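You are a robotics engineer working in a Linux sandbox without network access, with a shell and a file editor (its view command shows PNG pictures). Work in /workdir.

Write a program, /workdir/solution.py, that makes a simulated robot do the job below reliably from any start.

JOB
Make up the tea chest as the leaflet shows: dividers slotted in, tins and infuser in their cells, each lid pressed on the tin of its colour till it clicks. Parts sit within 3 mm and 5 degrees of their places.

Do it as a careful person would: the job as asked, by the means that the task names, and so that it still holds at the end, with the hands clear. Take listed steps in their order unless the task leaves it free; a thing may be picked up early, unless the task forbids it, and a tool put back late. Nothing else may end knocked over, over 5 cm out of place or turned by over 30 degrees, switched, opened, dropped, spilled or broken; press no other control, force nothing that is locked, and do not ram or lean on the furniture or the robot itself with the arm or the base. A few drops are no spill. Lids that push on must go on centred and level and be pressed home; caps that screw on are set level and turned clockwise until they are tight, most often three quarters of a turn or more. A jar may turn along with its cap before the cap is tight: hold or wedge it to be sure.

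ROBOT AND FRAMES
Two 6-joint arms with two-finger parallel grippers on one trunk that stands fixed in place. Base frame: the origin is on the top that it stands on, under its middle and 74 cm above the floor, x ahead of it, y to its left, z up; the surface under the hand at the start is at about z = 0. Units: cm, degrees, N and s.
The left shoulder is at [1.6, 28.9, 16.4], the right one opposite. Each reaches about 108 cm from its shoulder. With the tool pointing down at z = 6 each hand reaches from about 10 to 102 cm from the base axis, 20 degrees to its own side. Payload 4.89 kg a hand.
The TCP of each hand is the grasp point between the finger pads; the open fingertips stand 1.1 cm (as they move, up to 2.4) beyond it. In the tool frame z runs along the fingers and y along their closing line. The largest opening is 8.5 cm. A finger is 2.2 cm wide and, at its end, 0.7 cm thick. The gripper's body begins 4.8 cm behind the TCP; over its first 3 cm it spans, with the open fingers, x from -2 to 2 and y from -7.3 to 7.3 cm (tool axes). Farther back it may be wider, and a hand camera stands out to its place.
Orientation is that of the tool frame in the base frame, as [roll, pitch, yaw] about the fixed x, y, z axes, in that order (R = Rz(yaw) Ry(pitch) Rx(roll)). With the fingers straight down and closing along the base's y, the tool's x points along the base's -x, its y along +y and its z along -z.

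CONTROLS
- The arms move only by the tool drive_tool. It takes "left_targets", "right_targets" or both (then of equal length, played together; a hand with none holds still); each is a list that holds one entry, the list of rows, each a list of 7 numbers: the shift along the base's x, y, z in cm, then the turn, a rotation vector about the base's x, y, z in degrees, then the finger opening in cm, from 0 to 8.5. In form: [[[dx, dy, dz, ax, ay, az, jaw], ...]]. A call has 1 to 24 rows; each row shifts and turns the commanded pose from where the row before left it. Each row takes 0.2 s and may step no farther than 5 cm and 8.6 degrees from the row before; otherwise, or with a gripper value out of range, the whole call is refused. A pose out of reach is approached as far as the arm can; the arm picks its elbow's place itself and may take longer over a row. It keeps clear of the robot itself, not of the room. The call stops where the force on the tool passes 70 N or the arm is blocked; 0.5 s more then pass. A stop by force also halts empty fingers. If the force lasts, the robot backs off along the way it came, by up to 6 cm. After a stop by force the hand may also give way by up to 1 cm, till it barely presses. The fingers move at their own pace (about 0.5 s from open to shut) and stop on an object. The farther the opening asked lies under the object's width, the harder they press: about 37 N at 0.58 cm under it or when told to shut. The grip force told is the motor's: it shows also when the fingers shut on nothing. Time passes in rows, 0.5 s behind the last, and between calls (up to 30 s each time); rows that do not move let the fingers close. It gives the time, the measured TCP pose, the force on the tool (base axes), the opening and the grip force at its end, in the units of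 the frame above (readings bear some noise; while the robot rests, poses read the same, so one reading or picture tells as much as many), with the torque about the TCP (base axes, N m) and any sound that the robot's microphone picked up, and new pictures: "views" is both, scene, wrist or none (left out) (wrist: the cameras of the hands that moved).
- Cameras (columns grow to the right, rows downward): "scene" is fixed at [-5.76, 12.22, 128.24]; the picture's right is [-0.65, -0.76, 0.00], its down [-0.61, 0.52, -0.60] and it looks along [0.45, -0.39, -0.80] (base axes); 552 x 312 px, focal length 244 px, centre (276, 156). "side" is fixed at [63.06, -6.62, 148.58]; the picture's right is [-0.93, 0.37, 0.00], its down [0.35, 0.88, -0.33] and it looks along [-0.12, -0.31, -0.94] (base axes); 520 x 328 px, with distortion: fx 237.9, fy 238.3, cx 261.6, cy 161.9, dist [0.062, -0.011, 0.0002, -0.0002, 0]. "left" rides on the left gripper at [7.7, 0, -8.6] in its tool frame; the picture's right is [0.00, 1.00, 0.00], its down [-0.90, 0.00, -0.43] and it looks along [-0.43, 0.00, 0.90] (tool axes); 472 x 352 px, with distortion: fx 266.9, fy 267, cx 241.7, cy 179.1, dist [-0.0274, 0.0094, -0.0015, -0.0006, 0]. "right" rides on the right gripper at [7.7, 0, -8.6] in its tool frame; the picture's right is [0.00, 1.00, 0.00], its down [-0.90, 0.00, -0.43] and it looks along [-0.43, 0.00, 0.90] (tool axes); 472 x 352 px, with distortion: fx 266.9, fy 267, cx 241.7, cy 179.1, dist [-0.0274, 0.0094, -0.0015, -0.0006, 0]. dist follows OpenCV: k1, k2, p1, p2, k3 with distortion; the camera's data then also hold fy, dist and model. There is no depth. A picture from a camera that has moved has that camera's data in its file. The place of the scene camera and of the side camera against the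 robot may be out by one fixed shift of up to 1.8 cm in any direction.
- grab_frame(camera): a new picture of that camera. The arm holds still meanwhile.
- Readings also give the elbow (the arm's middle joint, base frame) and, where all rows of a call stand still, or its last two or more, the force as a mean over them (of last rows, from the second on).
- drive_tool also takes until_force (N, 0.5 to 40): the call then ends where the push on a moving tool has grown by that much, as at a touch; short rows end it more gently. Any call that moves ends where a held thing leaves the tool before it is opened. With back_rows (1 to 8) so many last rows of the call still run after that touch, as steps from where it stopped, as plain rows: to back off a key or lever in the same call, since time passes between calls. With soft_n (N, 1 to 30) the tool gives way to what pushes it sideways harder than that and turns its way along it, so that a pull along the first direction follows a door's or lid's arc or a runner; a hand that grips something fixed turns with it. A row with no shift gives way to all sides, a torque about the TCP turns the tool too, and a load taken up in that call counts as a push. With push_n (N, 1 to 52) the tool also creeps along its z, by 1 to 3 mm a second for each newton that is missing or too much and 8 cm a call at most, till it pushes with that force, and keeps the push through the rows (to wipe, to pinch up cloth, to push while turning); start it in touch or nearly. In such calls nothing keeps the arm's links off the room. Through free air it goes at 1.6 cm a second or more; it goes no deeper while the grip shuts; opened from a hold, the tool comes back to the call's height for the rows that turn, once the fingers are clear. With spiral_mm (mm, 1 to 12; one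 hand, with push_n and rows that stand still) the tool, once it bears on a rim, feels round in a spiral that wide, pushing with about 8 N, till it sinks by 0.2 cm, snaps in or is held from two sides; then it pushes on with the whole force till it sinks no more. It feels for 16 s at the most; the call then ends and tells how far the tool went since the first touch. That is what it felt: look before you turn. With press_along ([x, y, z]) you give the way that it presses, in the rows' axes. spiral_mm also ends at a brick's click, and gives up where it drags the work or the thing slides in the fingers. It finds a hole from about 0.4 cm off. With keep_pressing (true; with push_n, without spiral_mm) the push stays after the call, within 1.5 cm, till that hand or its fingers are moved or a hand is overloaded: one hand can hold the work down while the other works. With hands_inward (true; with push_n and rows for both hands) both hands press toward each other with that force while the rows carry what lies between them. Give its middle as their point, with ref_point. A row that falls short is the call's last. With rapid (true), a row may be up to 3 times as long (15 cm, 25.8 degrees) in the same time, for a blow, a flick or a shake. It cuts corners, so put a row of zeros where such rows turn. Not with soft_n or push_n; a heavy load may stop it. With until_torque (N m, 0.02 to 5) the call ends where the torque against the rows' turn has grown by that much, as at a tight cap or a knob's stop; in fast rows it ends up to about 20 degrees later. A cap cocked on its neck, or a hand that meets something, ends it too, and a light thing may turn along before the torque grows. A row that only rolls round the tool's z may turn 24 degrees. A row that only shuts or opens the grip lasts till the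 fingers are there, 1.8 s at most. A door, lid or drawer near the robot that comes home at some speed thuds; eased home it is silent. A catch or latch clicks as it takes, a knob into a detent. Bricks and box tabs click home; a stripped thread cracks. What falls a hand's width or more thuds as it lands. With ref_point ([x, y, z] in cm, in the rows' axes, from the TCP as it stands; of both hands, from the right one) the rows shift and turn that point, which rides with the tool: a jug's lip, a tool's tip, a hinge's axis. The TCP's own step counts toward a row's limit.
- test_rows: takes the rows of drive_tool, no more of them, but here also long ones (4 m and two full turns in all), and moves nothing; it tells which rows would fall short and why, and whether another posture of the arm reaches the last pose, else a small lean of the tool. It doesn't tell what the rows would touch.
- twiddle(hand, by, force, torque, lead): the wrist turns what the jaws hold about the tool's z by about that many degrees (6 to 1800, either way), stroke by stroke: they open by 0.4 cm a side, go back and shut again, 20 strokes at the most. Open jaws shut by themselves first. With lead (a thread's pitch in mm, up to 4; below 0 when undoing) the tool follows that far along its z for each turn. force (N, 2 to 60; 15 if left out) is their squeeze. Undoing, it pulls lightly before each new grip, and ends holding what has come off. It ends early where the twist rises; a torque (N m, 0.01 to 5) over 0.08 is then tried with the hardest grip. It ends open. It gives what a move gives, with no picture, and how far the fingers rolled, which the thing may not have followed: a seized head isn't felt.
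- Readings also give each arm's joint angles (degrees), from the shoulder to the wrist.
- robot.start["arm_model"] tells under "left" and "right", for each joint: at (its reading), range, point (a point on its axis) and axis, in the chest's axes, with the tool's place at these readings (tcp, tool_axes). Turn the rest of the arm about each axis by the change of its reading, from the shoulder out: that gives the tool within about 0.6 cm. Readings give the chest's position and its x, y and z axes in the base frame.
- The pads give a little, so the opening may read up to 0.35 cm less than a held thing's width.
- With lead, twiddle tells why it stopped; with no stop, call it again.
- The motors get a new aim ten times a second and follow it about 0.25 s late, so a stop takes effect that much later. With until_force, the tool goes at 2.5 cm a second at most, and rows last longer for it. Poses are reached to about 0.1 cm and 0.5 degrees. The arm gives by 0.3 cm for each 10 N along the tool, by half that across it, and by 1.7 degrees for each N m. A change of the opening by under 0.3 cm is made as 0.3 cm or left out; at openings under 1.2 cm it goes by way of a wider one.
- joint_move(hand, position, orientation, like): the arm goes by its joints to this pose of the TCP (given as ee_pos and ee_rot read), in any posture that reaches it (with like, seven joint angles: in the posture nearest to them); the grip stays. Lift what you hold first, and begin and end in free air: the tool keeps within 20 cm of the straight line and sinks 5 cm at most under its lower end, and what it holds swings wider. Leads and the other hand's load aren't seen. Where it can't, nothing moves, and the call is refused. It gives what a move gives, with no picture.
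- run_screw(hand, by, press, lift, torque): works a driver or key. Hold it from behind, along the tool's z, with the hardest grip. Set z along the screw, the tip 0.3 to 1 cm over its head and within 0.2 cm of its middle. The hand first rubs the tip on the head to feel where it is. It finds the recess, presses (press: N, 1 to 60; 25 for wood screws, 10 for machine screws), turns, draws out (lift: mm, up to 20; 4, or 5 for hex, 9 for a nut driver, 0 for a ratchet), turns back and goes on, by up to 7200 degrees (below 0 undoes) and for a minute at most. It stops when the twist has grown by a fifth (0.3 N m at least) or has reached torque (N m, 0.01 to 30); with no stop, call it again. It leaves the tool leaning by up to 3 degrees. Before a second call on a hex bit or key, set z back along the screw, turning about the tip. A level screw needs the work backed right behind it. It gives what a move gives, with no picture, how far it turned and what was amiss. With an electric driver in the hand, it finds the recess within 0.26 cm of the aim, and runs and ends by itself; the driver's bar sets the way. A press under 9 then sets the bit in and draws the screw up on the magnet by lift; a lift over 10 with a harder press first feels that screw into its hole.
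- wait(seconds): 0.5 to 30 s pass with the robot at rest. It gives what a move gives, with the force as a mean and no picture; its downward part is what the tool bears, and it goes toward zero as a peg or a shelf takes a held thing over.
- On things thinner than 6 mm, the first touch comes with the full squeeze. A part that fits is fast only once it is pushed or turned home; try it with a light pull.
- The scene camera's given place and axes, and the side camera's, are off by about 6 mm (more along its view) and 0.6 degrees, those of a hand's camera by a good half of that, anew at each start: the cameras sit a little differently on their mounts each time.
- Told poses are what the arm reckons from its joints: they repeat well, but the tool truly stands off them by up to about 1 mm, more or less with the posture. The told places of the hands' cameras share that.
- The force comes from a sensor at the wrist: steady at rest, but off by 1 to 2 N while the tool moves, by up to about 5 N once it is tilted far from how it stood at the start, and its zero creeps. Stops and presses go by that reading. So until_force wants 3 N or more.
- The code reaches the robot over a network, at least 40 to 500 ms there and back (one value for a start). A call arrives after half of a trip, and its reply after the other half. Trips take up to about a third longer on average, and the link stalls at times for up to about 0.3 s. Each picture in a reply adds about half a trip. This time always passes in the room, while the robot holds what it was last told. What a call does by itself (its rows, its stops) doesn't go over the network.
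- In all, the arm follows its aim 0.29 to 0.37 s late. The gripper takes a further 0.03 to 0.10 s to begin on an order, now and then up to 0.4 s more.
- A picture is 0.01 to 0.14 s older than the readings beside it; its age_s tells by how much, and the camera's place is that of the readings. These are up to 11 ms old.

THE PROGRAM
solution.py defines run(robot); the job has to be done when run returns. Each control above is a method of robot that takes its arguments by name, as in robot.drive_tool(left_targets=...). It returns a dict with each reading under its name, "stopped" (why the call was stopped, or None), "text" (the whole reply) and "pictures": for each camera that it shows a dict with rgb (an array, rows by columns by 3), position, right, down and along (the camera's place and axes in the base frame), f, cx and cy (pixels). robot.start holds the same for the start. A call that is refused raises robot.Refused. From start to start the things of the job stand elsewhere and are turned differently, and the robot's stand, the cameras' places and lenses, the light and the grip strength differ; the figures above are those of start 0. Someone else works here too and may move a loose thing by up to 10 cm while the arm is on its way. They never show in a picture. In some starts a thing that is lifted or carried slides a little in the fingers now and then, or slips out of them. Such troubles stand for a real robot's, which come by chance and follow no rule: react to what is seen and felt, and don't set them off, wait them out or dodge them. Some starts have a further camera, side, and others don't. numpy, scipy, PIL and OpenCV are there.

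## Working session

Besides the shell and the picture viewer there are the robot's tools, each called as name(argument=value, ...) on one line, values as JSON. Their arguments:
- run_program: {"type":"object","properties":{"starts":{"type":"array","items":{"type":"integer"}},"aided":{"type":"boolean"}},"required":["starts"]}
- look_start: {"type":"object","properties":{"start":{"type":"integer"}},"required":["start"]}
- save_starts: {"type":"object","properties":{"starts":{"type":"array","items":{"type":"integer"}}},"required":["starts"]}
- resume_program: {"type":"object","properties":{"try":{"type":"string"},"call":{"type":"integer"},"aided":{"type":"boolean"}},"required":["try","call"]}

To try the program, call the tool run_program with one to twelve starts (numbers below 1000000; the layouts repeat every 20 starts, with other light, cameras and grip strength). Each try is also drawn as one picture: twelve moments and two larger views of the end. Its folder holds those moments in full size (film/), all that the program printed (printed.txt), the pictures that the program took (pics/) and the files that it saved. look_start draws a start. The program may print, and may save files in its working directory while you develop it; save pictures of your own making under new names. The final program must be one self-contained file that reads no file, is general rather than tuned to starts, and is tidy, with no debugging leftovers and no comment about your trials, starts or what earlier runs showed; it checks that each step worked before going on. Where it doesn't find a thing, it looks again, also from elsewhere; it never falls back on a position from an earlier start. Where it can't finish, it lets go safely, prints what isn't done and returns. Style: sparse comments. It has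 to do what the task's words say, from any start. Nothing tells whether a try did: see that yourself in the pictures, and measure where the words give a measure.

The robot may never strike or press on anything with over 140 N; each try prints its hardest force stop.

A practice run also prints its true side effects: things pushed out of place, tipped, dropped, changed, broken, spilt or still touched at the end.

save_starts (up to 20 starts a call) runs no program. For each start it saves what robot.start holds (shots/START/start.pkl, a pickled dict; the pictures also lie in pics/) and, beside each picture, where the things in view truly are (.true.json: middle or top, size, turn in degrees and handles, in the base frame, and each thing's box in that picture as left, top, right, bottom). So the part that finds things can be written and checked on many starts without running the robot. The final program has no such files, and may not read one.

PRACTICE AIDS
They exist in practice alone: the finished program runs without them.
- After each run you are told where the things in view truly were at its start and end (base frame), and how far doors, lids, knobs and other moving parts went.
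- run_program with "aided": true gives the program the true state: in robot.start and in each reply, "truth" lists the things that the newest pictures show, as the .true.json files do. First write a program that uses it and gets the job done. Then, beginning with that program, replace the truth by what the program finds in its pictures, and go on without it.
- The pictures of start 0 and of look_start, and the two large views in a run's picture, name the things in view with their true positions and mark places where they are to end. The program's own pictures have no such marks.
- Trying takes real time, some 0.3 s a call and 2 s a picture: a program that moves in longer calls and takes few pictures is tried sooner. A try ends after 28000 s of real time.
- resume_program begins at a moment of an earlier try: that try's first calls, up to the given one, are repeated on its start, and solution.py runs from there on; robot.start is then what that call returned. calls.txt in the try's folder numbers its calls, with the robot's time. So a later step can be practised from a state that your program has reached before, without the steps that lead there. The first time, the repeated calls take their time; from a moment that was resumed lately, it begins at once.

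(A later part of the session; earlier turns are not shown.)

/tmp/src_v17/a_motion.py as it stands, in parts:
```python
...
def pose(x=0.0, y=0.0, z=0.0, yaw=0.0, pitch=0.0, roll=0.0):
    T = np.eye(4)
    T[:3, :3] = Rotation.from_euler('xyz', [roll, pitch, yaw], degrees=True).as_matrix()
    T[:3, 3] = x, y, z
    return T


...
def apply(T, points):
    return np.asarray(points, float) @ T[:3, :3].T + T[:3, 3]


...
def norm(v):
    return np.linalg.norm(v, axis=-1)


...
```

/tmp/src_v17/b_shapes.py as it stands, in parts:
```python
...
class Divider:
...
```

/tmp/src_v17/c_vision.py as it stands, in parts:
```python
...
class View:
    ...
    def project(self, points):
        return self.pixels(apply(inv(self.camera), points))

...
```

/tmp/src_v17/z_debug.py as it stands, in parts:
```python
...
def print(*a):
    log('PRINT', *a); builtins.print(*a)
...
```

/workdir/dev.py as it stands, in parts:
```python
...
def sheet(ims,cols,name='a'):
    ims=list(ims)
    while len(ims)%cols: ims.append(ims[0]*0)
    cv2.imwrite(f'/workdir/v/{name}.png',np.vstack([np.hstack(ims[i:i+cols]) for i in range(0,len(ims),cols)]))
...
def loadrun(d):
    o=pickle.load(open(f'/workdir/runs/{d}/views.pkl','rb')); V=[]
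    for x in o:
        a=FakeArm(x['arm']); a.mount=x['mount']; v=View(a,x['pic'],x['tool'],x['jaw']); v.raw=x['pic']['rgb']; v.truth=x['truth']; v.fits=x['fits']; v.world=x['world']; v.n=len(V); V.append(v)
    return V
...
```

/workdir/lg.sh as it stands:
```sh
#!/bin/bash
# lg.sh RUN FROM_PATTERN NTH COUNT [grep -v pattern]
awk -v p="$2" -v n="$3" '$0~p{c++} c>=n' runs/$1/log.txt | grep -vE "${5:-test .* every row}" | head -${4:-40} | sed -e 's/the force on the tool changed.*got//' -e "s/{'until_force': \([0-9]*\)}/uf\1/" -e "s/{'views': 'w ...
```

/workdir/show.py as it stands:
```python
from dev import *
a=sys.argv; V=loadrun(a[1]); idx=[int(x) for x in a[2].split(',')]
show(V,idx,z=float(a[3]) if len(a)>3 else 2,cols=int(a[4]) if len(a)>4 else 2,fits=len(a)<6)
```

```bash
cd /workdir && sed -n 234,279p runs/017_start12/log.txt | grep -v "test .* every row" | sed -e 's/  */ /g' | cut -c1-220; echo ......; sed -n 1515,1583p runs/017_start12/log.txt | grep -v "test .* every row" | sed -e 's/  */ /g' | cut -c1-220
```

```text
PICK short divider
 #80 t195 r 23 [ 3.21 -21.62 -0.41] -> [ 36.9 -37.47 10.63 -81.9 0. 0.1 ] w 3.0 g 0.0 F [0.5, 0.7, 0.6] M [-0.14, 0.11, -0.02] 
 #81 t196 r 2 [0. 0. 0.] {'views': 'wrist'} -> [ 36.9 -37.46 10.62 -81.8 0. 0.1 ] w 3.0 g 0.0 F [0.6, 0.7, 0.6] M [-0.13, 0.13, -0.02] 
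 view 20
 fit Divider [20] [ 37.25 -39.72 0.8 98.63 0. 0. ] d [ 0.04 -0.03 -0. 0. 0. 0.29] share 0.77 seen 104
 fit Divider [20] [ 37.26 -39.72 0.8 98.63 0. 0. ] d [ 0.04 -0.03 -0. 0. 0. 0.29] share 0.77 seen 104
 #82 t198 r 5 [ 0.01 0.01 -0.52] -> [ 36.88 -37.43 10.09 -81.3 0. 0.1 ] w 1.88 g 0.1 F [0.4, 0.3, 1.2] M [-0.07, 0.08, -0.02] 
 #83 t201 r 10 [ 0.02 -0.01 -4.99] {'until_force': 6} -> [ 36.9 -37.45 5.11 -81.3 0. 0. ] w 1.88 g 0.0 F [0.6, 0.1, 0.7] M [-0.04, 0.11, -0.02] 
 #84 t202 r 3 [0. 0. 0.] -> [ 36.91 -37.45 5.11 -81.4 0. 0.1 ] w 0.48 g 28.6 F [0.6, 0.3, 1.1] M [-0.05, 0.11, -0.03] 
 #85 t203 r 2 [0. 0. 0.] {'views': 'wrist'} -> [ 36.91 -37.45 5.11 -81.4 0. 0.1 ] w 0.48 g 28.3 F [0.8, 0.2, 0.9] M [-0.04, 0.14, -0.02] 
 view 21 ('truth-belief', array([-0.06, 0.02, -0. ]), 'tilt', 0, [0.8, 4.8])
 fit Divider [21] [ 37.23 -39.72 0.8 98.6 -0. -0.1 ] d [-0.03 -0. -0. -0. 0. 0. ] share 0.95 seen 21
 fit Divider [21] [ 37.23 -39.72 0.8 98.6 -0. -0.1 ] d [-0. 0. -0. -0. 0. -0.] share 0.95 seen 21
 fit Divider [21] [ 37.23 -39.72 0.8 98.6 -0. -0.1 ] d [-0. 0. -0. -0. 0. -0.] share 0.95 seen 21
 APPARENT short divider held [ 0. -0. -0. 0.95]
 #86 t205 r 4 [0. 0. 1.6] {'until_force': 14} -> [ 36.9 -37.45 6.66 -81.3 0. 0. ] w 0.48 g 27.8 F [0.6, 0.6, 0.2] M [-0.08, 0.11, -0.04] 
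PUT short divider
 #88 t211 r 24 [-0.78 11.88 4.1 ] -> [ 36.25 -25.54 10.87 31.2 -0.1 0.3 ] w 0.48 g 28.5 F [0.7, -0.3, 0.3] M [0.03, 0.11, -0.02] 
 #89 t214 r 14 [-0.52 7.92 0. ] -> [ 35.68 -17.67 10.76 106.2 0.1 -0.1 ] w 0.48 g 27.9 F [0.4, 0.2, 0.0] M [-0.03, 0.07, 0.0] 
 #90 t215 r 1 [-0.05 0.02 -0.18] {'until_force': 8} -> [ 35.67 -17.64 10.66 106.2 0.1 -0.1 ] w 0.48 g 27.8 F [0.5, 0.0, 0.0] M [-0.01, 0.08, 0.0] 
 #91 t216 r 2 [0. 0. 0.] {'views': 'wrist'} -> [ 35.67 -17.64 10.66 106.2 0.1 -0.1 ] w 0.48 g 27.7 F [0.5, -0.1, -0.1] M [0.02, 0.09, 0.0] 
 view 22 ('truth-belief', array([-0.06, -0.07, 0.05]), 'tilt', 0, [6.4, 10.4])
 fit Chest [22] [ 32.06 -16.24 0.01 -163.48 0. 0. ] d [ 0. 0.07 0.02 0. 0. -0.05] share 0.79 seen 304
 fit Chest [22] [ 32.06 -16.24 0.01 -163.48 0. 0. ] d [ 0. 0.07 0.02 0. 0. -0.05] share 0.79 seen 304
 fit Divider [22] [ 35.07 -15.44 6.34 -73.8 -0.1 0.1 ] d [ 0. -0. -0.01 0. 0. -0. ] share 0.87 seen 21
 fit Divider [22] [ 35.07 -15.44 6.34 -73.8 -0.1 0.1 ] d [ 0. -0.01 -0.01 0. 0. -0. ] share 0.87 seen 21
 APPARENT short divider held [0.01 0. 0. 0.87]
 #92 t218 r 5 [0. 0.06 0.02] -> [ 35.65 -17.56 10.69 106.2 0.1 -0.1 ] w 0.48 g 28.0 F [0.6, 0.0, 0.2] M [-0.01, 0.1, 0.0] 
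 #93 t219 r 1 [-0.03 -0.02 -0.35] {'until_force': 5} -> [ 35.62 -17.56 10.31 106.2 0.1 -0.1 ] w 0.48 g 28.3 F [0.4, 0.1, 0.3] M [-0.03, 0.07, -0.02] 
 #94 t221 r 6 [ 0. 0. -0.85] -> [ 35.65 -17.55 9.43 106.6 0.1 -0.1 ] w 0.48 g 27.5 F [1.1, 0.4, 0.3] M [-0.1, 0.19, -0.03] 
 #95 t223 r 6 [-0.03 -0.02 0.03] -> [ 35.57 -17.58 9.52 106.5 0.1 0.2 ] w 0.48 g 28.0 F [0.4, 0.5, 0.8] M [-0.09, 0.09, -0.01] 
 #96 t225 r 6 [ 0.04 0.01 -0.04] -> [ 35.66 -17.57 9.48 106.4 0.1 0.1 ] w 0.48 g 27.9 F [0.8, 0.2, -0.1] M [-0.07, 0.1, -0.01] 
 #97 t226 r 6 [-0.03 -0. -0.01] -> [ 35.62 -17.58 9.45 106.4 0.1 -0. ] w 0.48 g 28.7 F [0.6, 0.3, 0.9] M [-0.06, 0.11, -0.02] 
 settled in 4 miss [[-0.026, -0.001, 0.029], [-0.001, 0.007, 0.008]] [0.1 0.03 0.12]
 #98 t228 r 5 [ 0. 0. -1.] {'until_force': 4} -> [ 35.62 -17.6 8.49 106.4 0.1 -0. ] w 0.48 g 28.1 F [0.1, 0.2, 0.8] M [-0.05, 0.04, -0.01] 
 #99 t233 r 20 [ 0. 0. -3.88] {'until_force': 12} -> [ 35.66 -17.6 5.09 106.4 0.1 -0.2 ] w 0.48 g 28.4 F [-0.6, -0.7, 11.5] M [0.07, 0.12, -0.02] 
 #100 t235 r 3 [0. 0. 0.] -> [ 35.66 -17.6 5.1 106.4 0.1 -0.1 ] w 1.0 g 0.0 F [-0.2, -0.6, 0.6] M [0.07, 0.0, -0.02] 
 #101 t237 r 6 [0. 0. 6.] -> [ 35.62 -17.63 10.63 106.4 0.1 -0.1 ] w 1.0 g 0.0 F [0.6, -0.2, 0.0] M [0.0, 0.09, -0.02] 
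 #102 t238 r 2 [0. 0. 0.] {'views': 'wrist'} -> [ 35.62 -17.62 10.62 106.4 0.1 -0.1 ] w 3.48 g 0.0 F [0.6, 0.0, 0.0] M [-0.03, 0.1, -0.02] 
 view 23
 fit Divider [23] [ 34.99 -15.1 0.98 -73.48 0. 0. ] d [ 0. 0.27 0.18 -0. -0. -0. ] share 0.87 seen 101
 fit Divider [23] [ 34.99 -15.11 0.98 -73.48 0. 0. ] d [ 0. 0.27 0.18 -0. -0. -0. ] share 0.87 seen 101
 APPARENT short divider CHECK [-0.31 -0.08 -0. 0.87]
PRINT short divider: it does not show in its place
......
LEVEL short divider
 #539 t1107 r 7 [-6.04 -1.76 -4.97] -> [ 23.84 -20.46 11.65 106.7 0. 0.1 ] w 0.48 g 28.4 F [2.3, 0.6, 0.0] M [-0.09, 0.36, -0.04] 
 #540 t1110 r 19 [-0.01 0. -4.54] {'until_force': 20} -> [ 23.91 -20.46 9.07 106.7 0. 0. ] w 0.48 g 28.4 F [1.4, 1.2, 1.2] M [-0.17, 0.18, -0.02] stopped in row 15 (right hand): the force on the tool changed by as much a
 #541 t1112 r 5 [0. 0. 1.] -> [ 23.87 -20.46 10.05 106.7 0. 0.1 ] w 0.48 g 28.2 F [1.5, 0.4, -1.1] M [-0.07, 0.25, -0.03] 
 #542 t1113 r 2 [0. 0. 0.] {'views': 'wrist'} -> [ 23.88 -20.46 10.05 106.7 0. 0.1 ] w 0.48 g 28.3 F [1.3, 0.6, -0.7] M [-0.09, 0.22, -0.03] 
 view 105 ('truth-belief', array([-0.18, 0.55, 0.01]), 'tilt', 0, [5.8, 9.8])
 fit Divider [105] [ 23.38 -18.88 5.79 -73.3 0. -0.1 ] d [-0.01 -0.03 0. 0. 0. 0. ] share 0.44 seen 24
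 fit Divider [105] [ 23.25 -18.28 5.79 -73.3 0. -0.1 ] d [-0.02 0.19 -0. 0. 0. 0. ] share 0.59 seen 21
 fit Divider [105] [ 23.53 -19.4 5.79 -73.3 0. -0.1 ] d [ 0.03 -0.16 0. 0. 0. 0. ] share 0.75 seen 29
 fit Divider [105] [ 23.53 -19.4 5.79 -73.3 -0. -0.1 ] d [-0. -0. 0. -0. 0. -0.] share 0.75 seen 29
 fit Divider [105] [ 23.53 -19.4 5.79 -73.3 -0. -0.1 ] d [-0. 0. 0. -0. 0. -0.] share 0.75 seen 29
 APPARENT short divider held [-0. 0. -0. 0.75]
PUT short divider
 #544 t1116 r 11 [5.84 2.35 0.71] -> [ 29.67 -18.09 10.79 106.7 0. 0.1 ] w 0.48 g 27.8 F [1.1, 0.4, -0.3] M [-0.06, 0.2, -0.02] 
 #545 t1117 r 1 [ 0.04 -0.01 -0.21] {'until_force': 8} -> [ 29.75 -18.09 10.58 106.7 0. 0.1 ] w 0.48 g 29.0 F [1.1, 0.3, 0.1] M [-0.05, 0.19, -0.02] 
 #546 t1118 r 2 [0. 0. 0.] {'views': 'wrist'} -> [ 29.74 -18.09 10.58 106.7 0. 0.1 ] w 0.48 g 27.9 F [1.3, 0.2, -0.2] M [-0.03, 0.22, -0.02] 
 view 106 ('truth-belief', array([-0.29, 1.03, -0.02]), 'tilt', 0, [6.3, 10.3])
 fit Chest [106] [ 32.32 -16.2 -0. -163.44 0. 0. ] d [ 0.01 -0.03 -0.01 0. 0. -0.05] share 0.81 seen 327
 fit Chest [106] [ 32.32 -16.2 -0. -163.44 0. 0. ] d [ 0.01 -0.03 -0.01 0. 0. -0.05] share 0.81 seen 327
 fit Divider [106] [ 29.42 -17.01 6.33 -73.3 -0. -0.1 ] d [ 0.03 0.02 0.01 -0. 0. -0. ] share 0.59 seen 27
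 fit Divider [106] [ 29.42 -17. 6.33 -73.3 -0. -0.1 ] d [ 0.03 0.03 0.02 -0. 0. -0. ] share 0.60 seen 27
 APPARENT short divider held [-0.02 -0.03 -0. 0.6 ]
 #547 t1120 r 5 [ 0.01 -0.03 -0.01] -> [ 29.74 -18.09 10.58 106.7 0. 0.1 ] w 0.48 g 28.4 F [1.0, 0.3, -0.1] M [-0.06, 0.18, -0.02] 
 #548 t1121 r 1 [-0. -0.04 -0.32] {'until_force': 5} -> [ 29.75 -18.18 10.25 106.2 0. 0.1 ] w 0.48 g 28.8 F [1.2, 0.5, 0.2] M [-0.08, 0.19, -0.01] 
 #549 t1123 r 6 [ 0. 0. -0.85] -> [ 29.72 -18.15 9.47 106.7 0. 0.1 ] w 0.48 g 28.0 F [1.8, 0.4, 0.6] M [-0.06, 0.29, -0.01] 
 #550 t1125 r 6 [ 0.02 0.01 -0.05] -> [ 29.76 -18.13 9.39 106.3 0. 0. ] w 0.48 g 28.4 F [1.9, 0.8, 0.1] M [-0.11, 0.3, -0.02] 
 #551 t1127 r 6 [-0.02 -0.01 0.01] -> [ 29.71 -18.15 9.41 106.4 0. -0.1 ] w 0.48 g 27.7 F [1.2, 0.1, -0.2] M [-0.03, 0.19, -0.01] 
 settled in 3 miss [[-0.003, 0.002, -0.002], [0.03, 0.012, -0.002]] [-0.03 0.1 0.16]
 #552 t1128 r 5 [ 0. 0. -1.] {'until_force': 4} -> [ 29.73 -18.13 8.99 106.4 0. -0.1 ] w 0.48 g 28.4 F [1.3, 0.5, -0.3] M [-0.08, 0.21, -0.02] stopped in row 4 (right hand): the force on the tool changed by as much as wa
PRINT short divider: it did not go in
RECOVER short divider
 #553 t1130 r 3 [0. 0. 0.] -> [ 29.73 -18.13 9.01 106.4 0. -0.1 ] w 0.48 g 27.9 F [1.2, 0.7, 0.0] M [-0.1, 0.18, -0.02] 
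 #554 t1131 r 6 [0. 0. 6.] -> [ 29.73 -18.14 15.05 106.4 0. -0.1 ] w 0.48 g 28.0 F [1.4, 0.6, -0.4] M [-0.1, 0.21, -0.03] 
LEVEL short divider
 #556 t1134 r 7 [-6.04 -1.8 -3.47] -> [ 23.65 -19.96 11.61 106.4 0. -0.1 ] w 0.48 g 27.6 F [1.1, 0.7, -0.8] M [-0.11, 0.18, -0.01] 
 #557 t1137 r 19 [ 0.03 0.02 -4.54] {'until_force': 20} -> [ 23.7 -19.92 8.99 106.4 0. 0. ] w 0.48 g 28.0 F [1.3, 0.4, -0.2] M [-0.07, 0.22, -0.01] stopped in row 15 (right hand): the force on the tool changed by as much
 #558 t1139 r 5 [0. 0. 1.] -> [ 23.7 -19.92 10.08 106.4 0. -0.1 ] w 0.48 g 27.9 F [1.7, 0.3, -0.3] M [-0.04, 0.25, -0.04] 
 #559 t1140 r 2 [0. 0. 0.] {'views': 'wrist'} -> [ 23.71 -19.92 10.08 106.4 0. -0.1 ] w 0.48 g 28.0 F [1.6, 0.5, -0.9] M [-0.07, 0.24, -0.03] 
 view 107 ('truth-belief', array([-0.28, 1.05, 0.01]), 'tilt', 0, [5.9, 9.9])
 fit Divider [107] [ 23.38 -18.85 5.89 -73.6 0. 0.1 ] d [ 0.01 0. 0. 0. 0. -0. ] share 0.75 seen 27
 fit Divider [107] [ 23.31 -18.61 5.89 -73.6 0. 0.1 ] d [ 0.05 -0.14 0. 0. 0. -0. ] share 0.51 seen 26
 fit Divider [107] [ 23.5 -19.21 5.89 -73.6 0. 0.1 ] d [ 0.01 0.02 0. 0. 0. -0. ] share 0.49 seen 30
 fit Divider [107] [ 23.39 -18.85 5.89 -73.6 0. 0.1 ] d [ 0. 0. 0. -0. -0. 0.] share 0.75 seen 27
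 fit Divider [107] [ 23.38 -18.85 5.89 -73.6 0. 0.1 ] d [ 0. 0. 0. -0. -0. 0.] share 0.75 seen 27
 APPARENT short divider held [-0. -0. 0. 0.75]
PUT short divider
 #561 t1143 r 11 [6.03 1.78 0.64] -> [ 29.68 -18.18 10.66 106.9 0. 0. ] w 0.48 g 28.3 F [1.0, -0.3, -0.2] M [0.02, 0.16, -0.05] 
 #562 t1144 r 1 [ 0.03 0.03 -0.18] {'until_force': 8} -> [ 29.79 -18.14 10.48 106.9 0. 0.1 ] w 0.48 g 28.2 F [1.0, 0.0, -0.1] M [-0.02, 0.17, -0.02] 
 #563 t1145 r 2 [0. 0. 0.] {'views': 'wrist'} -> [ 29.77 -18.15 10.49 106.9 0. 0.1 ] w 0.48 g 27.9 F [0.8, 0.0, -0.1] M [-0.03, 0.14, -0.02] 
 view 108 ('truth-belief', array([-0.32, 0.99, 0. ]), 'tilt', 0, [6.3, 10.4])
 fit Chest [108] [ 32.32 -16.19 -0.01 -163.44 0. 0. ] d [ 0.01 0.02 -0. 0. 0. -0. ] share 0.76 seen 324
 fit Chest [108] [ 32.32 -16.19 -0.01 -163.44 0. 0. ] d [ 0.01 0.02 -0. 0. 0. -0. ] share 0.76 seen 324
 fit Divider [108] [ 29.45 -17.06 6.31 -73.1 0. -0.1 ] d [ 0.03 0.03 0.02 0. -0. -0. ] share 0.64 seen 27
 fit Divider [108] [ 29.45 -17.06 6.31 -73.1 0. -0.1 ] d [ 0.03 0.03 0.02 0. -0. -0. ] share 0.64 seen 27
 APPARENT short divider held [-0.02 -0.04 -0. 0.64]
 #564 t1147 r 5 [ 0.01 0.02 -0. ] -> [ 29.77 -18.15 10.49 106.9 0. 0.1 ] w 0.48 g 28.6 F [0.9, 0.1, -0.2] M [-0.03, 0.15, -0.02] 
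 #565 t1148 r 1 [-0.02 0.02 -0.3 ] {'until_force': 5} -> [ 29.72 -18.1 10.21 106.9 0. 0.1 ] w 0.48 g 28.1 F [0.8, 0.1, 0.1] M [-0.06, 0.15, -0.01] 
 #566 t1150 r 6 [ 0. 0. -0.85] -> [ 29.7 -18.12 9.32 106.7 0. 0.1 ] w 0.48 g 28.2 F [1.3, 0.6, 0.1] M [-0.06, 0.23, -0.03] 
 #567 t1152 r 6 [0.03 0. 0.01] -> [ 29.7 -18.11 9.36 106.6 -0.1 -0.1 ] w 0.48 g 28.1 F [1.1, -0.3, 0.0] M [0.03, 0.18, 0.0] 
 #568 t1154 r 6 [ 0.02 -0.02 -0.02] -> [ 29.78 -18.1 9.37 106.5 -0.1 -0.1 ] w 0.48 g 28.3 F [1.4, 0.0, 0.2] M [-0.03, 0.22, 0.0] 
 #569 t1156 r 6 [-0.04 -0.02 -0.03] -> [ 29.69 -18.15 9.31 106.7 -0.1 -0.2 ] w 0.48 g 28.0 F [0.7, 0.2, 0.3] M [-0.05, 0.13, 0.0] 
 #570 t1158 r 6 [0.03 0.01 0.02] -> [ 29.71 -18.14 9.36 106.5 -0.2 -0.2 ] w 0.48 g 28.3 F [1.0, 0.3, 0.0] M [-0.07, 0.17, -0.05] 
 settled in 5 miss [[0.01, -0.003, -0.048], [0.021, 0.001, -0.005]] [-0.25 0.13 0.06]
 #571 t1159 r 5 [ 0. 0. -1.] {'until_force': 4} -> [ 29.76 -18.16 8.81 106.6 -0.5 -0.2 ] w 0.48 g 28.8 F [1.1, 0.5, -0.3] M [-0.11, 0.16, -0.02] stopped in row 5 (right hand): the force on the tool changed by as much as 
PRINT short divider: it did not go in
```

```bash
cd /workdir && python show.py 017_start12 21,22,105,107 2 2
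```

```text
(no output)
```

View /workdir/v/a.png

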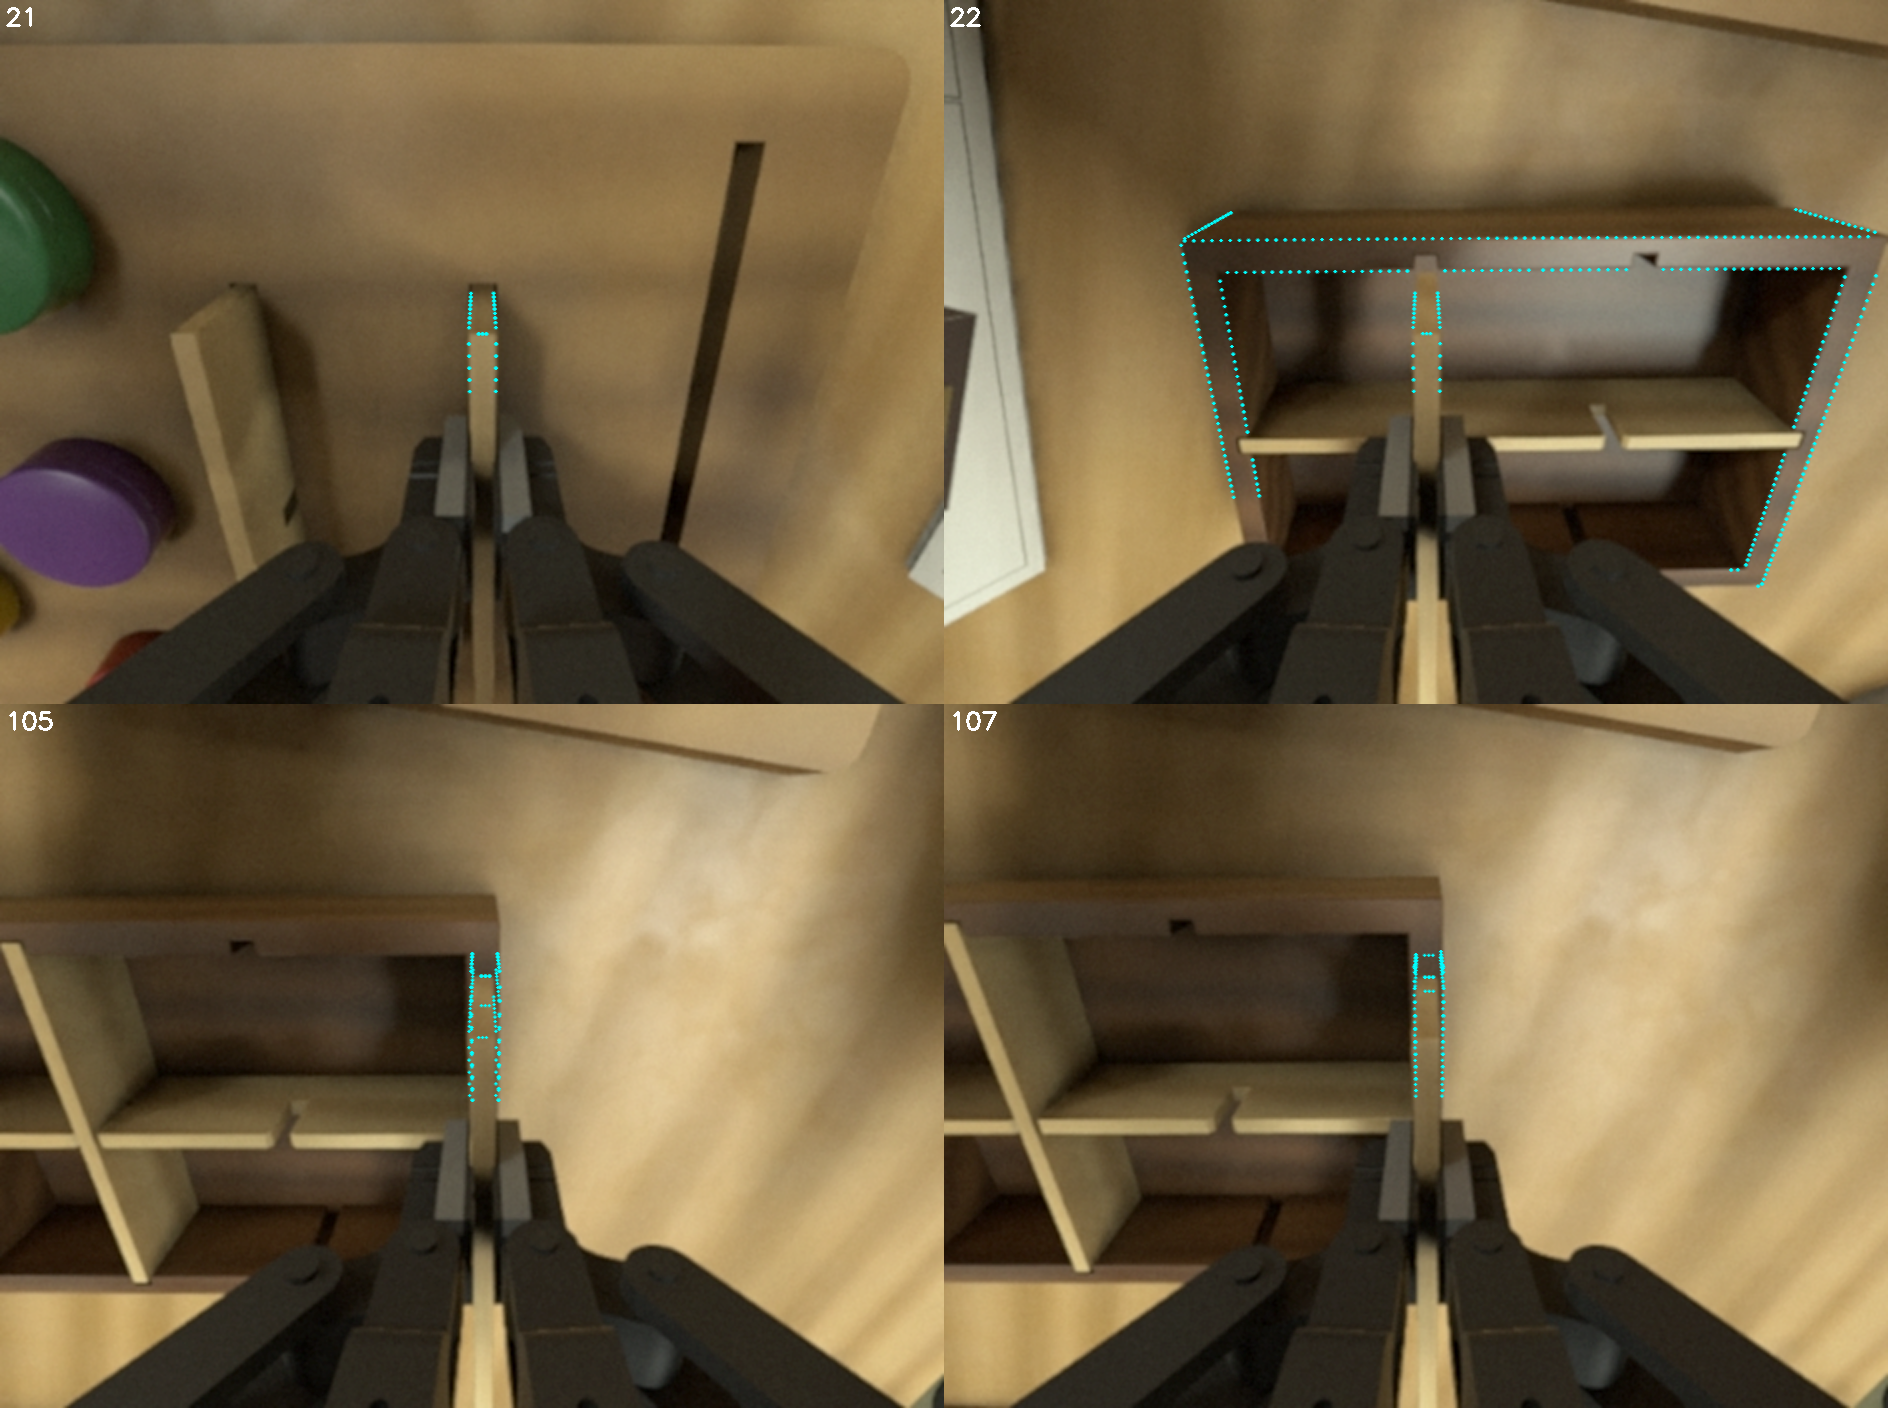

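```bash
cd /workdir && cat > t14.py <<'EOF'
from dev import *
V=loadrun('017_start12')
def crop(v,z=8,box=(215,100,275,215)):
    im=cv2.resize(v.raw[:,:,::-1],None,fx=z,fy=z,interpolation=cv2.INTER_CUBIC)
    return im
ims=[]
for i in (21,22,105,106,107):
    v=V[i]; z=8; im=crop(v)
    T=[w[1] for w in v.world if w[2] in ('left','right')][0]
    sh=Divider(12.4,())
    c=apply(T,(0,0,2)); t=min((t for t in v.truth if 'short' in t['name']),key=lambda t:norm(np.array(t['centre'])-c))
    d=(np.array(t['centre'])-c)@T[:3,0]
    T=T@pose(d)
    print(i,d)
    for x in (-6.2,6.2):
        for zz in (0,0.3,4):
            for y in (-.45,.45):
                p=(v.project(apply(T,(x,y,zz)))+.5)*z-.5
                cv2.circle(im,(int(p[0]),int(p[1])),2,(255,255,0),-1)
    ims.append(im[110*z:215*z,220*z:264*z])
sheet(ims,5)
EOF
python t14.py
```

```text
21 0.026759085153582197
22 0.048932681114390114
105 -0.5817280935829628
106 -1.0660495441784033
107 -1.0862637119469574
```

View /workdir/v/a.png

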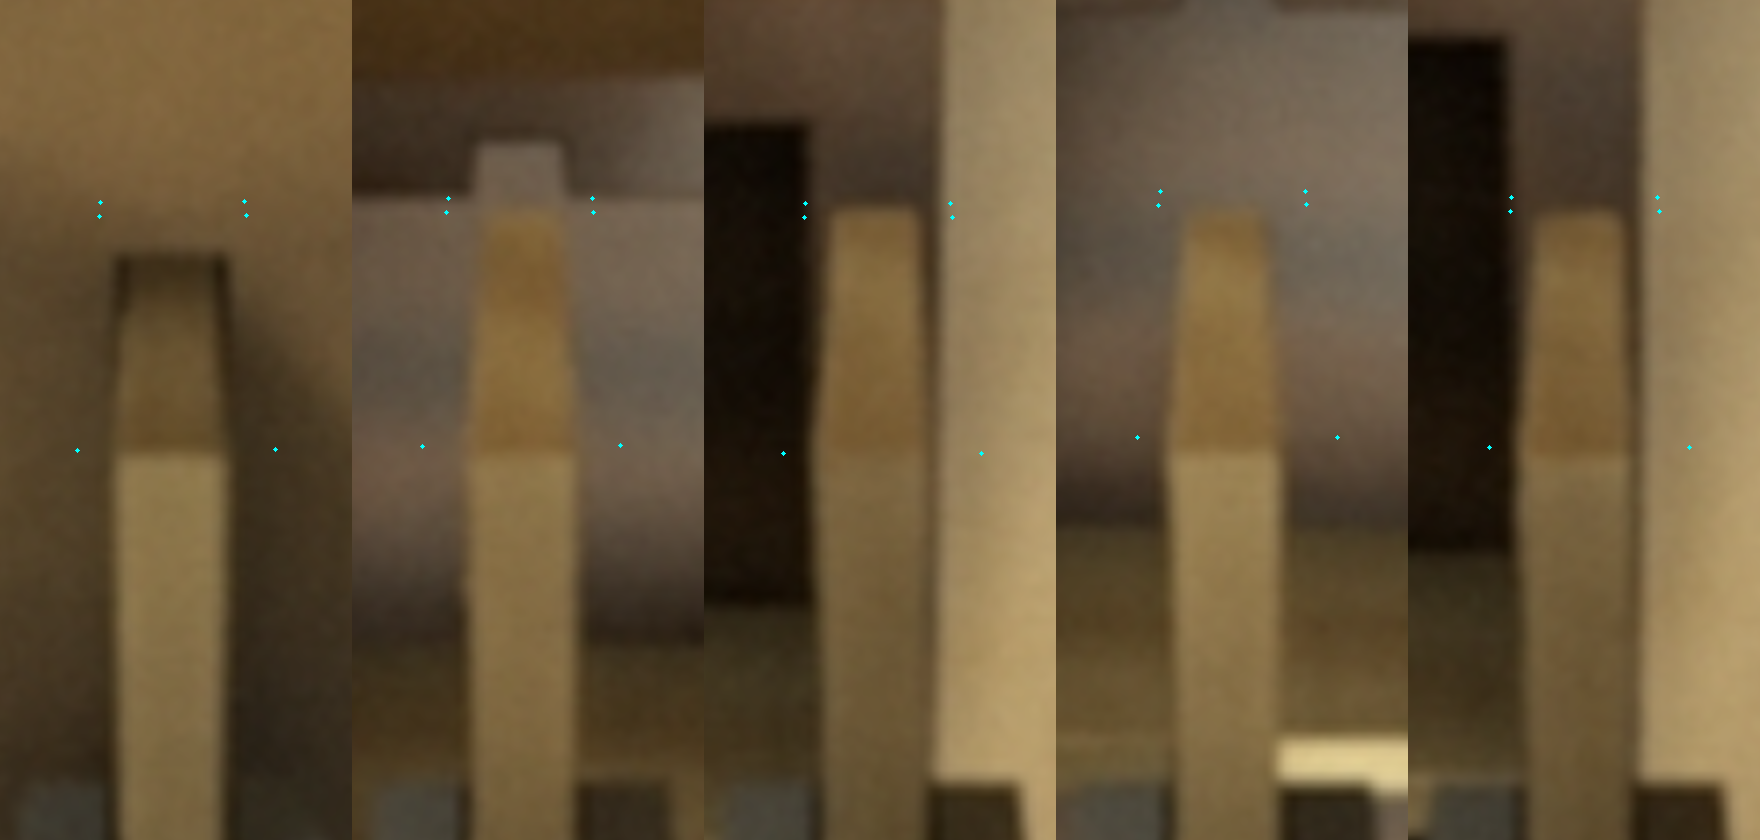

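```bash
cd /workdir && for s in 3 6 7 8 10; do echo == $s; grep -n "PRINT" runs/017_start$s/log.txt | cut -c1-100; done; for s in 3 10; do grep -n "^PRESS" -A6 runs/017_start$s/log.txt | grep -E "until_force|PRESS" | sed -e 's/  */ /g' | cut -c1-200; done
```

```text
== 3
236:PRINT long divider: it did not go in
272:PRINT long divider: it did not go in
311:PRINT long divider: it did not go in
340:PRINT long divider: it slid in the fingers
377:PRINT long divider: it did not go in
406:PRINT long divider: it slid in the fingers
445:PRINT long divider: it did not go in
483:PRINT long divider: it did not go in
559:PRINT short divider: it slid in the fingers
1112:PRINT infuser: stopped in row 12 (left hand): the held thing left the tool; the commanded pose 
1191:PRINT The tea chest is made up.
== 6
325:PRINT red tin: the fingers met something
618:PRINT blue lid: it did not go in
660:PRINT blue lid: it did not go in
703:PRINT blue lid: it did not go in
870:PRINT purple tin: stopped in row 4 (left hand): the held thing left the tool; the commanded pose
1099:PRINT The tea chest is made up.
== 7
826:PRINT The tea chest is made up.
== 8
216:PRINT long divider: it slid in the fingers
245:PRINT long divider: it slid in the fingers
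274:PRINT long divider: it slid in the fingers
303:PRINT long divider: it slid in the fingers
426:PRINT short divider: it did not go in
987:PRINT infuser: it did not go in
1043:PRINT The tea chest is made up.
== 10
315:PRINT short divider: it did not go in
876:PRINT The tea chest is made up.
814:PRESS right red lid
817- #374 t757 r 23 [ 0. 0. -2.69] {'until_force': 26} -> [36.37 -6.53 11.37 37.3 0. 0. ] w 1.15 g 0.1 F [-0.8, 0.2, 2.4] M [-0.11, -0.01, 0.01] stopped in row 18 (right hand): the force on the tool c
861:PRESS right blue lid
864- #399 t804 r 23 [ 0. 0. -2.69] {'until_force': 26} -> [32.52 -1.66 11.36 67.7 0. 0. ] w 1.15 g 0.0 F [-1.1, 0.4, 1.7] M [-0.1, -0.06, -0.01] stopped in row 18 (right hand): the force on the tool c
908:PRESS right green lid
911- #424 t851 r 23 [ 0. 0. -2.69] {'until_force': 26} -> [28.98 3.15 11.4 67.2 -0.2 0.1 ] w 1.15 g 0.1 F [-0.3, 1.3, 1.8] M [-0.17, -0.01, 0.01] stopped in row 19 (right hand): the force on the tool 
1045:PRESS right yellow lid
1048- #497 t990 r 23 [ 0. 0. -2.67] {'until_force': 26} -> [40.8 -3.32 11.52 37.2 9.5 -0.2 ] w 1.22 g 0.1 F [-1.2, 1.1, 1.2] M [-0.18, -0.08, 0.02] stopped in row 18 (right hand): the force on the too
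541:PRESS right red lid
544- #247 t546 r 23 [ 0. 0. -2.73] {'until_force': 26} -> [22.65 -5.03 11.51 50. 9.5 -0.1 ] w 1.15 g 0.0 F [-0.4, 0.1, 2.2] M [-0.05, -0.04, 0.02] stopped in row 18 (right hand): the force on the tool
603:PRESS right blue lid
606- #287 t600 r 23 [ 0. 0. -2.67] {'until_force': 26} -> [28.29 -2.99 11.48 49.4 9.6 -0.2 ] w 1.15 g 0.1 F [-0.6, -0.2, 1.4] M [-0.08, -0.06, 0.04] stopped in row 18 (right hand): the force on the to
780:PRESS right yellow lid
783- #379 t793 r 23 [ 0. 0. -2.7] {'until_force': 26} -> [ 24.78 -10.78 11.5 64.4 10.1 0.2 ] w 1.15 g 0.0 F [-0.7, -0.7, 2.5] M [0.0, -0.02, 0.01] stopped in row 18 (right hand): the force on the tool
826:PRESS right purple lid
829- #403 t844 r 23 [ 0. 0. -2.67] {'until_force': 26} -> [36.48 -6.26 11.36 49.4 0.4 -0.1 ] w 1.23 g 0.0 F [-0.7, -0.6, 2.3] M [0.03, -0.04, 0.01] stopped in row 19 (right hand): the force on the too
```

```bash
cd /workdir && ./lg.sh 017_start3 'PICK purple lid' 1 50 | tail -28; echo; ./lg.sh 017_start10 'PICK green lid' 1 50 | tail -32
```

```text
 fit Tin [86] [ 33.8 6.79 0.76 127.09 0. 0. ] d [ 0.09 -0.05 -0. 0. 0. -0.45] share 0.82 seen 111
 fit Lid [86] [36.51 10.38 10.45 52.3 0. 0. ] d [ 0.05 0.06 -0.15 0. 0. 0. ] share 0.85 seen 58
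 fit Lid [86] [36.51 10.38 10.45 52.3 0. 0. ] d [ 0.05 0.06 -0.15 0. 0. 0. ] share 0.85 seen 58
 APPARENT purple lid held [ 0.03 -0. 0.17 0.85]
 #511 t1017 r 6 [-2.65 -3.56 0.01] -> [33.83 6.83 13.21 52.3 0.2 0. ] w 4.06 g 29.7 F [0.5, 0.4, 0.2] 
 #512 t1018 r 3 [-0.04 -0.01 -1.11] uf5 -> [33.77 6.76 12.14 52.3 0.2 0. ] w 4.06 g 29.4 F [-0.4, 0.3, 0.0] 
 #513 t1020 r 6 [ 0. 0. -0.85] -> [33.74 6.81 11.24 52.2 0.2 0. ] w 4.06 g 29.6 F [0.3, 0.5, 0.3] 
 settled in 1 miss [[0.033, 0.004, 0.02], [0.039, -0.001, 0.02]] [ 0. -0. -0.11]
 #514 t1022 r 5 [ 0. 0. -1.] uf4 -> [33.77 6.8 10.27 52.2 0.2 0. ] w 4.06 g 29.2 F [0.4, 0.5, -0.4] 
 #515 t1024 r 4 [ 0. 0. -0.71] uf7 -> [33.75 6.83 10.16 52.2 0.2 0. ] w 4.06 g 29.4 F [-0.3, 0.9, 1.0] STOP 4 (right hand): 
 #516 t1025 r 3 [0. 0. 0.] -> [33.75 6.83 10.15 52.2 0.2 0. ] w 4.48 g 0.0 F [-0.4, 1.5, -0.2] HEARD snap
 #517 t1027 r 6 [0. 0. 6.] -> [33.74 6.81 16.15 52.2 0.2 0. ] w 4.48 g 0.0 F [-0.4, 0.0, -1.1] 
 #518 t1029 r 2 [0. 0. 0.] pic -> [33.74 6.81 16.14 52.2 0.2 0. ] w 7.07 g 0.0 F [-0.4, 0.0, -1.0] 
 view 87
 fit Lid [87] [33.9 6.96 7.18 52.09 0. 0. ] d [ 0.11 0.17 -0.23 0. 0. 0. ] share 0.80 seen 61
 fit Lid [87] [33.9 6.96 7.18 52.09 0. 0. ] d [ 0.11 0.17 -0.23 0. 0. 0. ] share 0.80 seen 61
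 APPARENT purple lid CHECK [-0.07 0.02 0.3 0.8 ]
PICK infuser
 #519 t1035 r 24 [ 2.26 -56.82 9.85] -> [ 36.07 -50.07 26.02 -0.3 0.1 0. ] w 7.07 g 0.0 F [-0.3, 1.0, -0.4] 
 #521 t1038 l 11 [ 6.33 -15.08 -10.66] -> [42.22 35.01 15.28 15.1 -0.2 -0.2 ] w 7.84 g 0.0 F [-0.1, -0.3, 0.6] 
 #522 t1039 l 2 [0. 0. 0.] pic -> [42.21 35.02 15.28 15.1 -0.2 -0.3 ] w 7.84 g 0.0 F [-0.2, 0.0, 0.5] 
 view 88
 fit Infuser [88] [42.32 35. 2. 0. 0. 0. ] d [ 0.06 0.03 -0. 0. 0. 0. ] share 0.66 seen 85
 fit Infuser [88] [41.99 35.03 2. 0. 0. 0. ] d [-0.27 0.06 -0. 0. 0. 0. ] share 0.52 seen 84
 #523 t1041 l 5 [ 0.09 0. -0.48] -> [42.33 35.05 14.82 15.1 -0.2 -0.3 ] w 6.72 g 0.0 F [-0.2, -0.6, 0.7] 
 #524 t1044 l 11 [-0.01 -0.03 -5. ] uf6 -> [42.33 35. 9.92 15. 0.1 0.2 ] w 6.72 g 0.1 F [0.0, -0.4, 0.5] 
 #525 t1046 l 3 [0. 0. 0.] -> [42.34 34.98 9.95 15.1 0.1 0.2 ] w 5.18 g 28.9 F [-0.7, -0.6, 3.4] 
 #526 t1047 l 2 [0. 0. 0.] pic -> [42.34 34.99 9.95 15. 0.1 0.2 ] w 5.18 g 29.0 F [-0.4, -0.6, 3.4] 

 #299 t625 r 19 [ 9.79 24.21 7. ] -> [38.24 2.01 13.23 33.9 0.2 -0.1 ] w 4.09 g 30.4 F [-0.9, 0.1, -0.3] 
 #300 t626 r 2 [0. 0. 0.] pic -> [38.24 1.99 13.22 33.9 0.2 -0.1 ] w 4.09 g 30.0 F [-0.9, 0.0, -0.6] 
 view 52 ([-0.01, 0.02, 0.01]), 'tilt', 0, [10.6, 12.1])
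 fit Tin [52] [34.39 -0.59 0.8 19.2 0. 0. ] d [-0.04 0. 0. 0. 0. -0.05] share 0.91 seen 111
 fit Tin [52] [34.39 -0.58 0.8 19.18 0. 0. ] d [-0.04 0. 0.01 0. 0. -0.06] share 0.91 seen 111
 fit Lid [52] [38.26 2.01 10.52 18.9 -0.03 -0.1 ] d [ 0.05 0.03 -0.11 0. -0. 0. ] share 0.88 seen 58
 fit Lid [52] [38.26 2.01 10.52 18.9 -0.03 -0.1 ] d [ 0.05 0.03 -0.11 0. -0. 0. ] share 0.88 seen 58
 APPARENT green lid held [ 0.02 -0. 0.12 0.88]
 #301 t629 r 6 [-3.8 -2.57 0. ] -> [34.43 -0.65 13.15 34.4 0.2 -0.1 ] w 4.09 g 29.0 F [-0.5, 0.2, -0.7] 
 #302 t630 r 3 [-0. 0.05 -1.09] uf5 -> [34.37 -0.57 12.18 34.4 0.2 -0.1 ] w 4.09 g 30.0 F [-0.6, -0.5, -0.2] 
 #303 t632 r 6 [ 0. 0. -0.85] -> [34.45 -0.54 11.27 34.3 0.2 -0.1 ] w 4.09 g 30.0 F [-0.7, 0.1, 0.0] 
 #304 t634 r 6 [-0.02 -0.03 -0.03] -> [34.41 -0.57 11.26 34.2 0.1 -0.1 ] w 4.09 g 30.0 F [-0.6, -0.2, -0.1] 
 settled in 2 miss [[0.007, -0.009, -0.023], [0.007, -0.009, -0.031]] [ 0.03 0.14 -0. ]
 #305 t636 r 5 [ 0. 0. -1.] uf4 -> [34.37 -0.62 10.23 34.2 0.2 -0.1 ] w 4.09 g 29.8 F [-0.2, 0.3, -0.6] 
 #306 t638 r 4 [ 0. 0. -0.7] uf7 -> [34.42 -0.62 10.12 34.2 0.1 -0.1 ] w 4.09 g 30.2 F [0.2, 0.3, 1.4] STOP 4 (right hand): 
 #307 t640 r 3 [0. 0. 0.] -> [34.42 -0.62 10.12 34.2 0.1 -0.1 ] w 4.51 g 0.1 F [-0.5, -0.2, 0.3] HEARD snap
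 #308 t642 r 6 [0. 0. 6.] -> [34.38 -0.6 16.1 34.2 0.1 -0.1 ] w 4.51 g 0.1 F [-0.8, 0.5, -0.8] 
 #309 t643 r 2 [0. 0. 0.] pic -> [34.39 -0.6 16.1 34.2 0.1 -0.1 ] w 7.11 g 0.0 F [-0.6, 0.5, -0.9] 
 view 53
 fit Lid [53] [34.5 -0.54 7.2 19.2 0. 0. ] d [ 0.11 0.05 -0.25 0. 0. 0. ] share 0.83 seen 62
 fit Lid [53] [34.5 -0.54 7.21 19.2 0. 0. ] d [ 0.1 0.05 -0.24 0. 0. 0. ] share 0.83 seen 62
 APPARENT green lid CHECK [ 0. -0.02 0.27 0.83]
PICK yellow tin
 #310 t649 r 21 [ 1.61 -49.39 9.89] -> [ 36.02 -49.95 25.99 0. 0.5 0.3 ] w 7.11 g 0.1 F [-0.8, 0.3, -0.3] 
 #312 t653 l 14 [ -3.55 -26.31 -11.99] -> [32.45 23.67 14.05 14.7 0.1 -0. ] w 7.81 g 0.1 F [0.9, -0.5, 0.5] 
 #313 t654 l 2 [0. 0. 0.] pic -> [32.44 23.68 14.05 14.7 0.1 -0. ] w 7.81 g 0.0 F [1.2, 0.1, 0.6] 
 view 54
 fit Tin [54] [32.46 23.67 2.01 14.69 0. 0. ] d [0.03 0.02 0. 0. 0. 0.03] share 0.83 seen 125
 fit Tin [54] [32.46 23.67 2.01 14.69 0. 0. ] d [0.03 0.02 0. 0. 0. 0.02] share 0.83 seen 125
 #314 t656 l 5 [ 0.02 0.01 -0.51] -> [32.41 23.69 13.54 14.7 0.1 -0. ] w 6.72 g 0.1 F [-0.2, 0.5, -0.2] 
 #315 t659 l 11 [ 0.03 -0.01 -5. ] uf6 -> [32.48 23.67 8.6 14.7 0.1 -0. ] w 6.72 g 0.1 F [0.2, -0.4, 0.7] 
 #316 t661 l 3 [0. 0. 0.] -> [32.46 23.68 8.61 14.7 0. -0.2 ] w 5.29 g 34.9 F [0.2, 0.0, 0.1] 
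```

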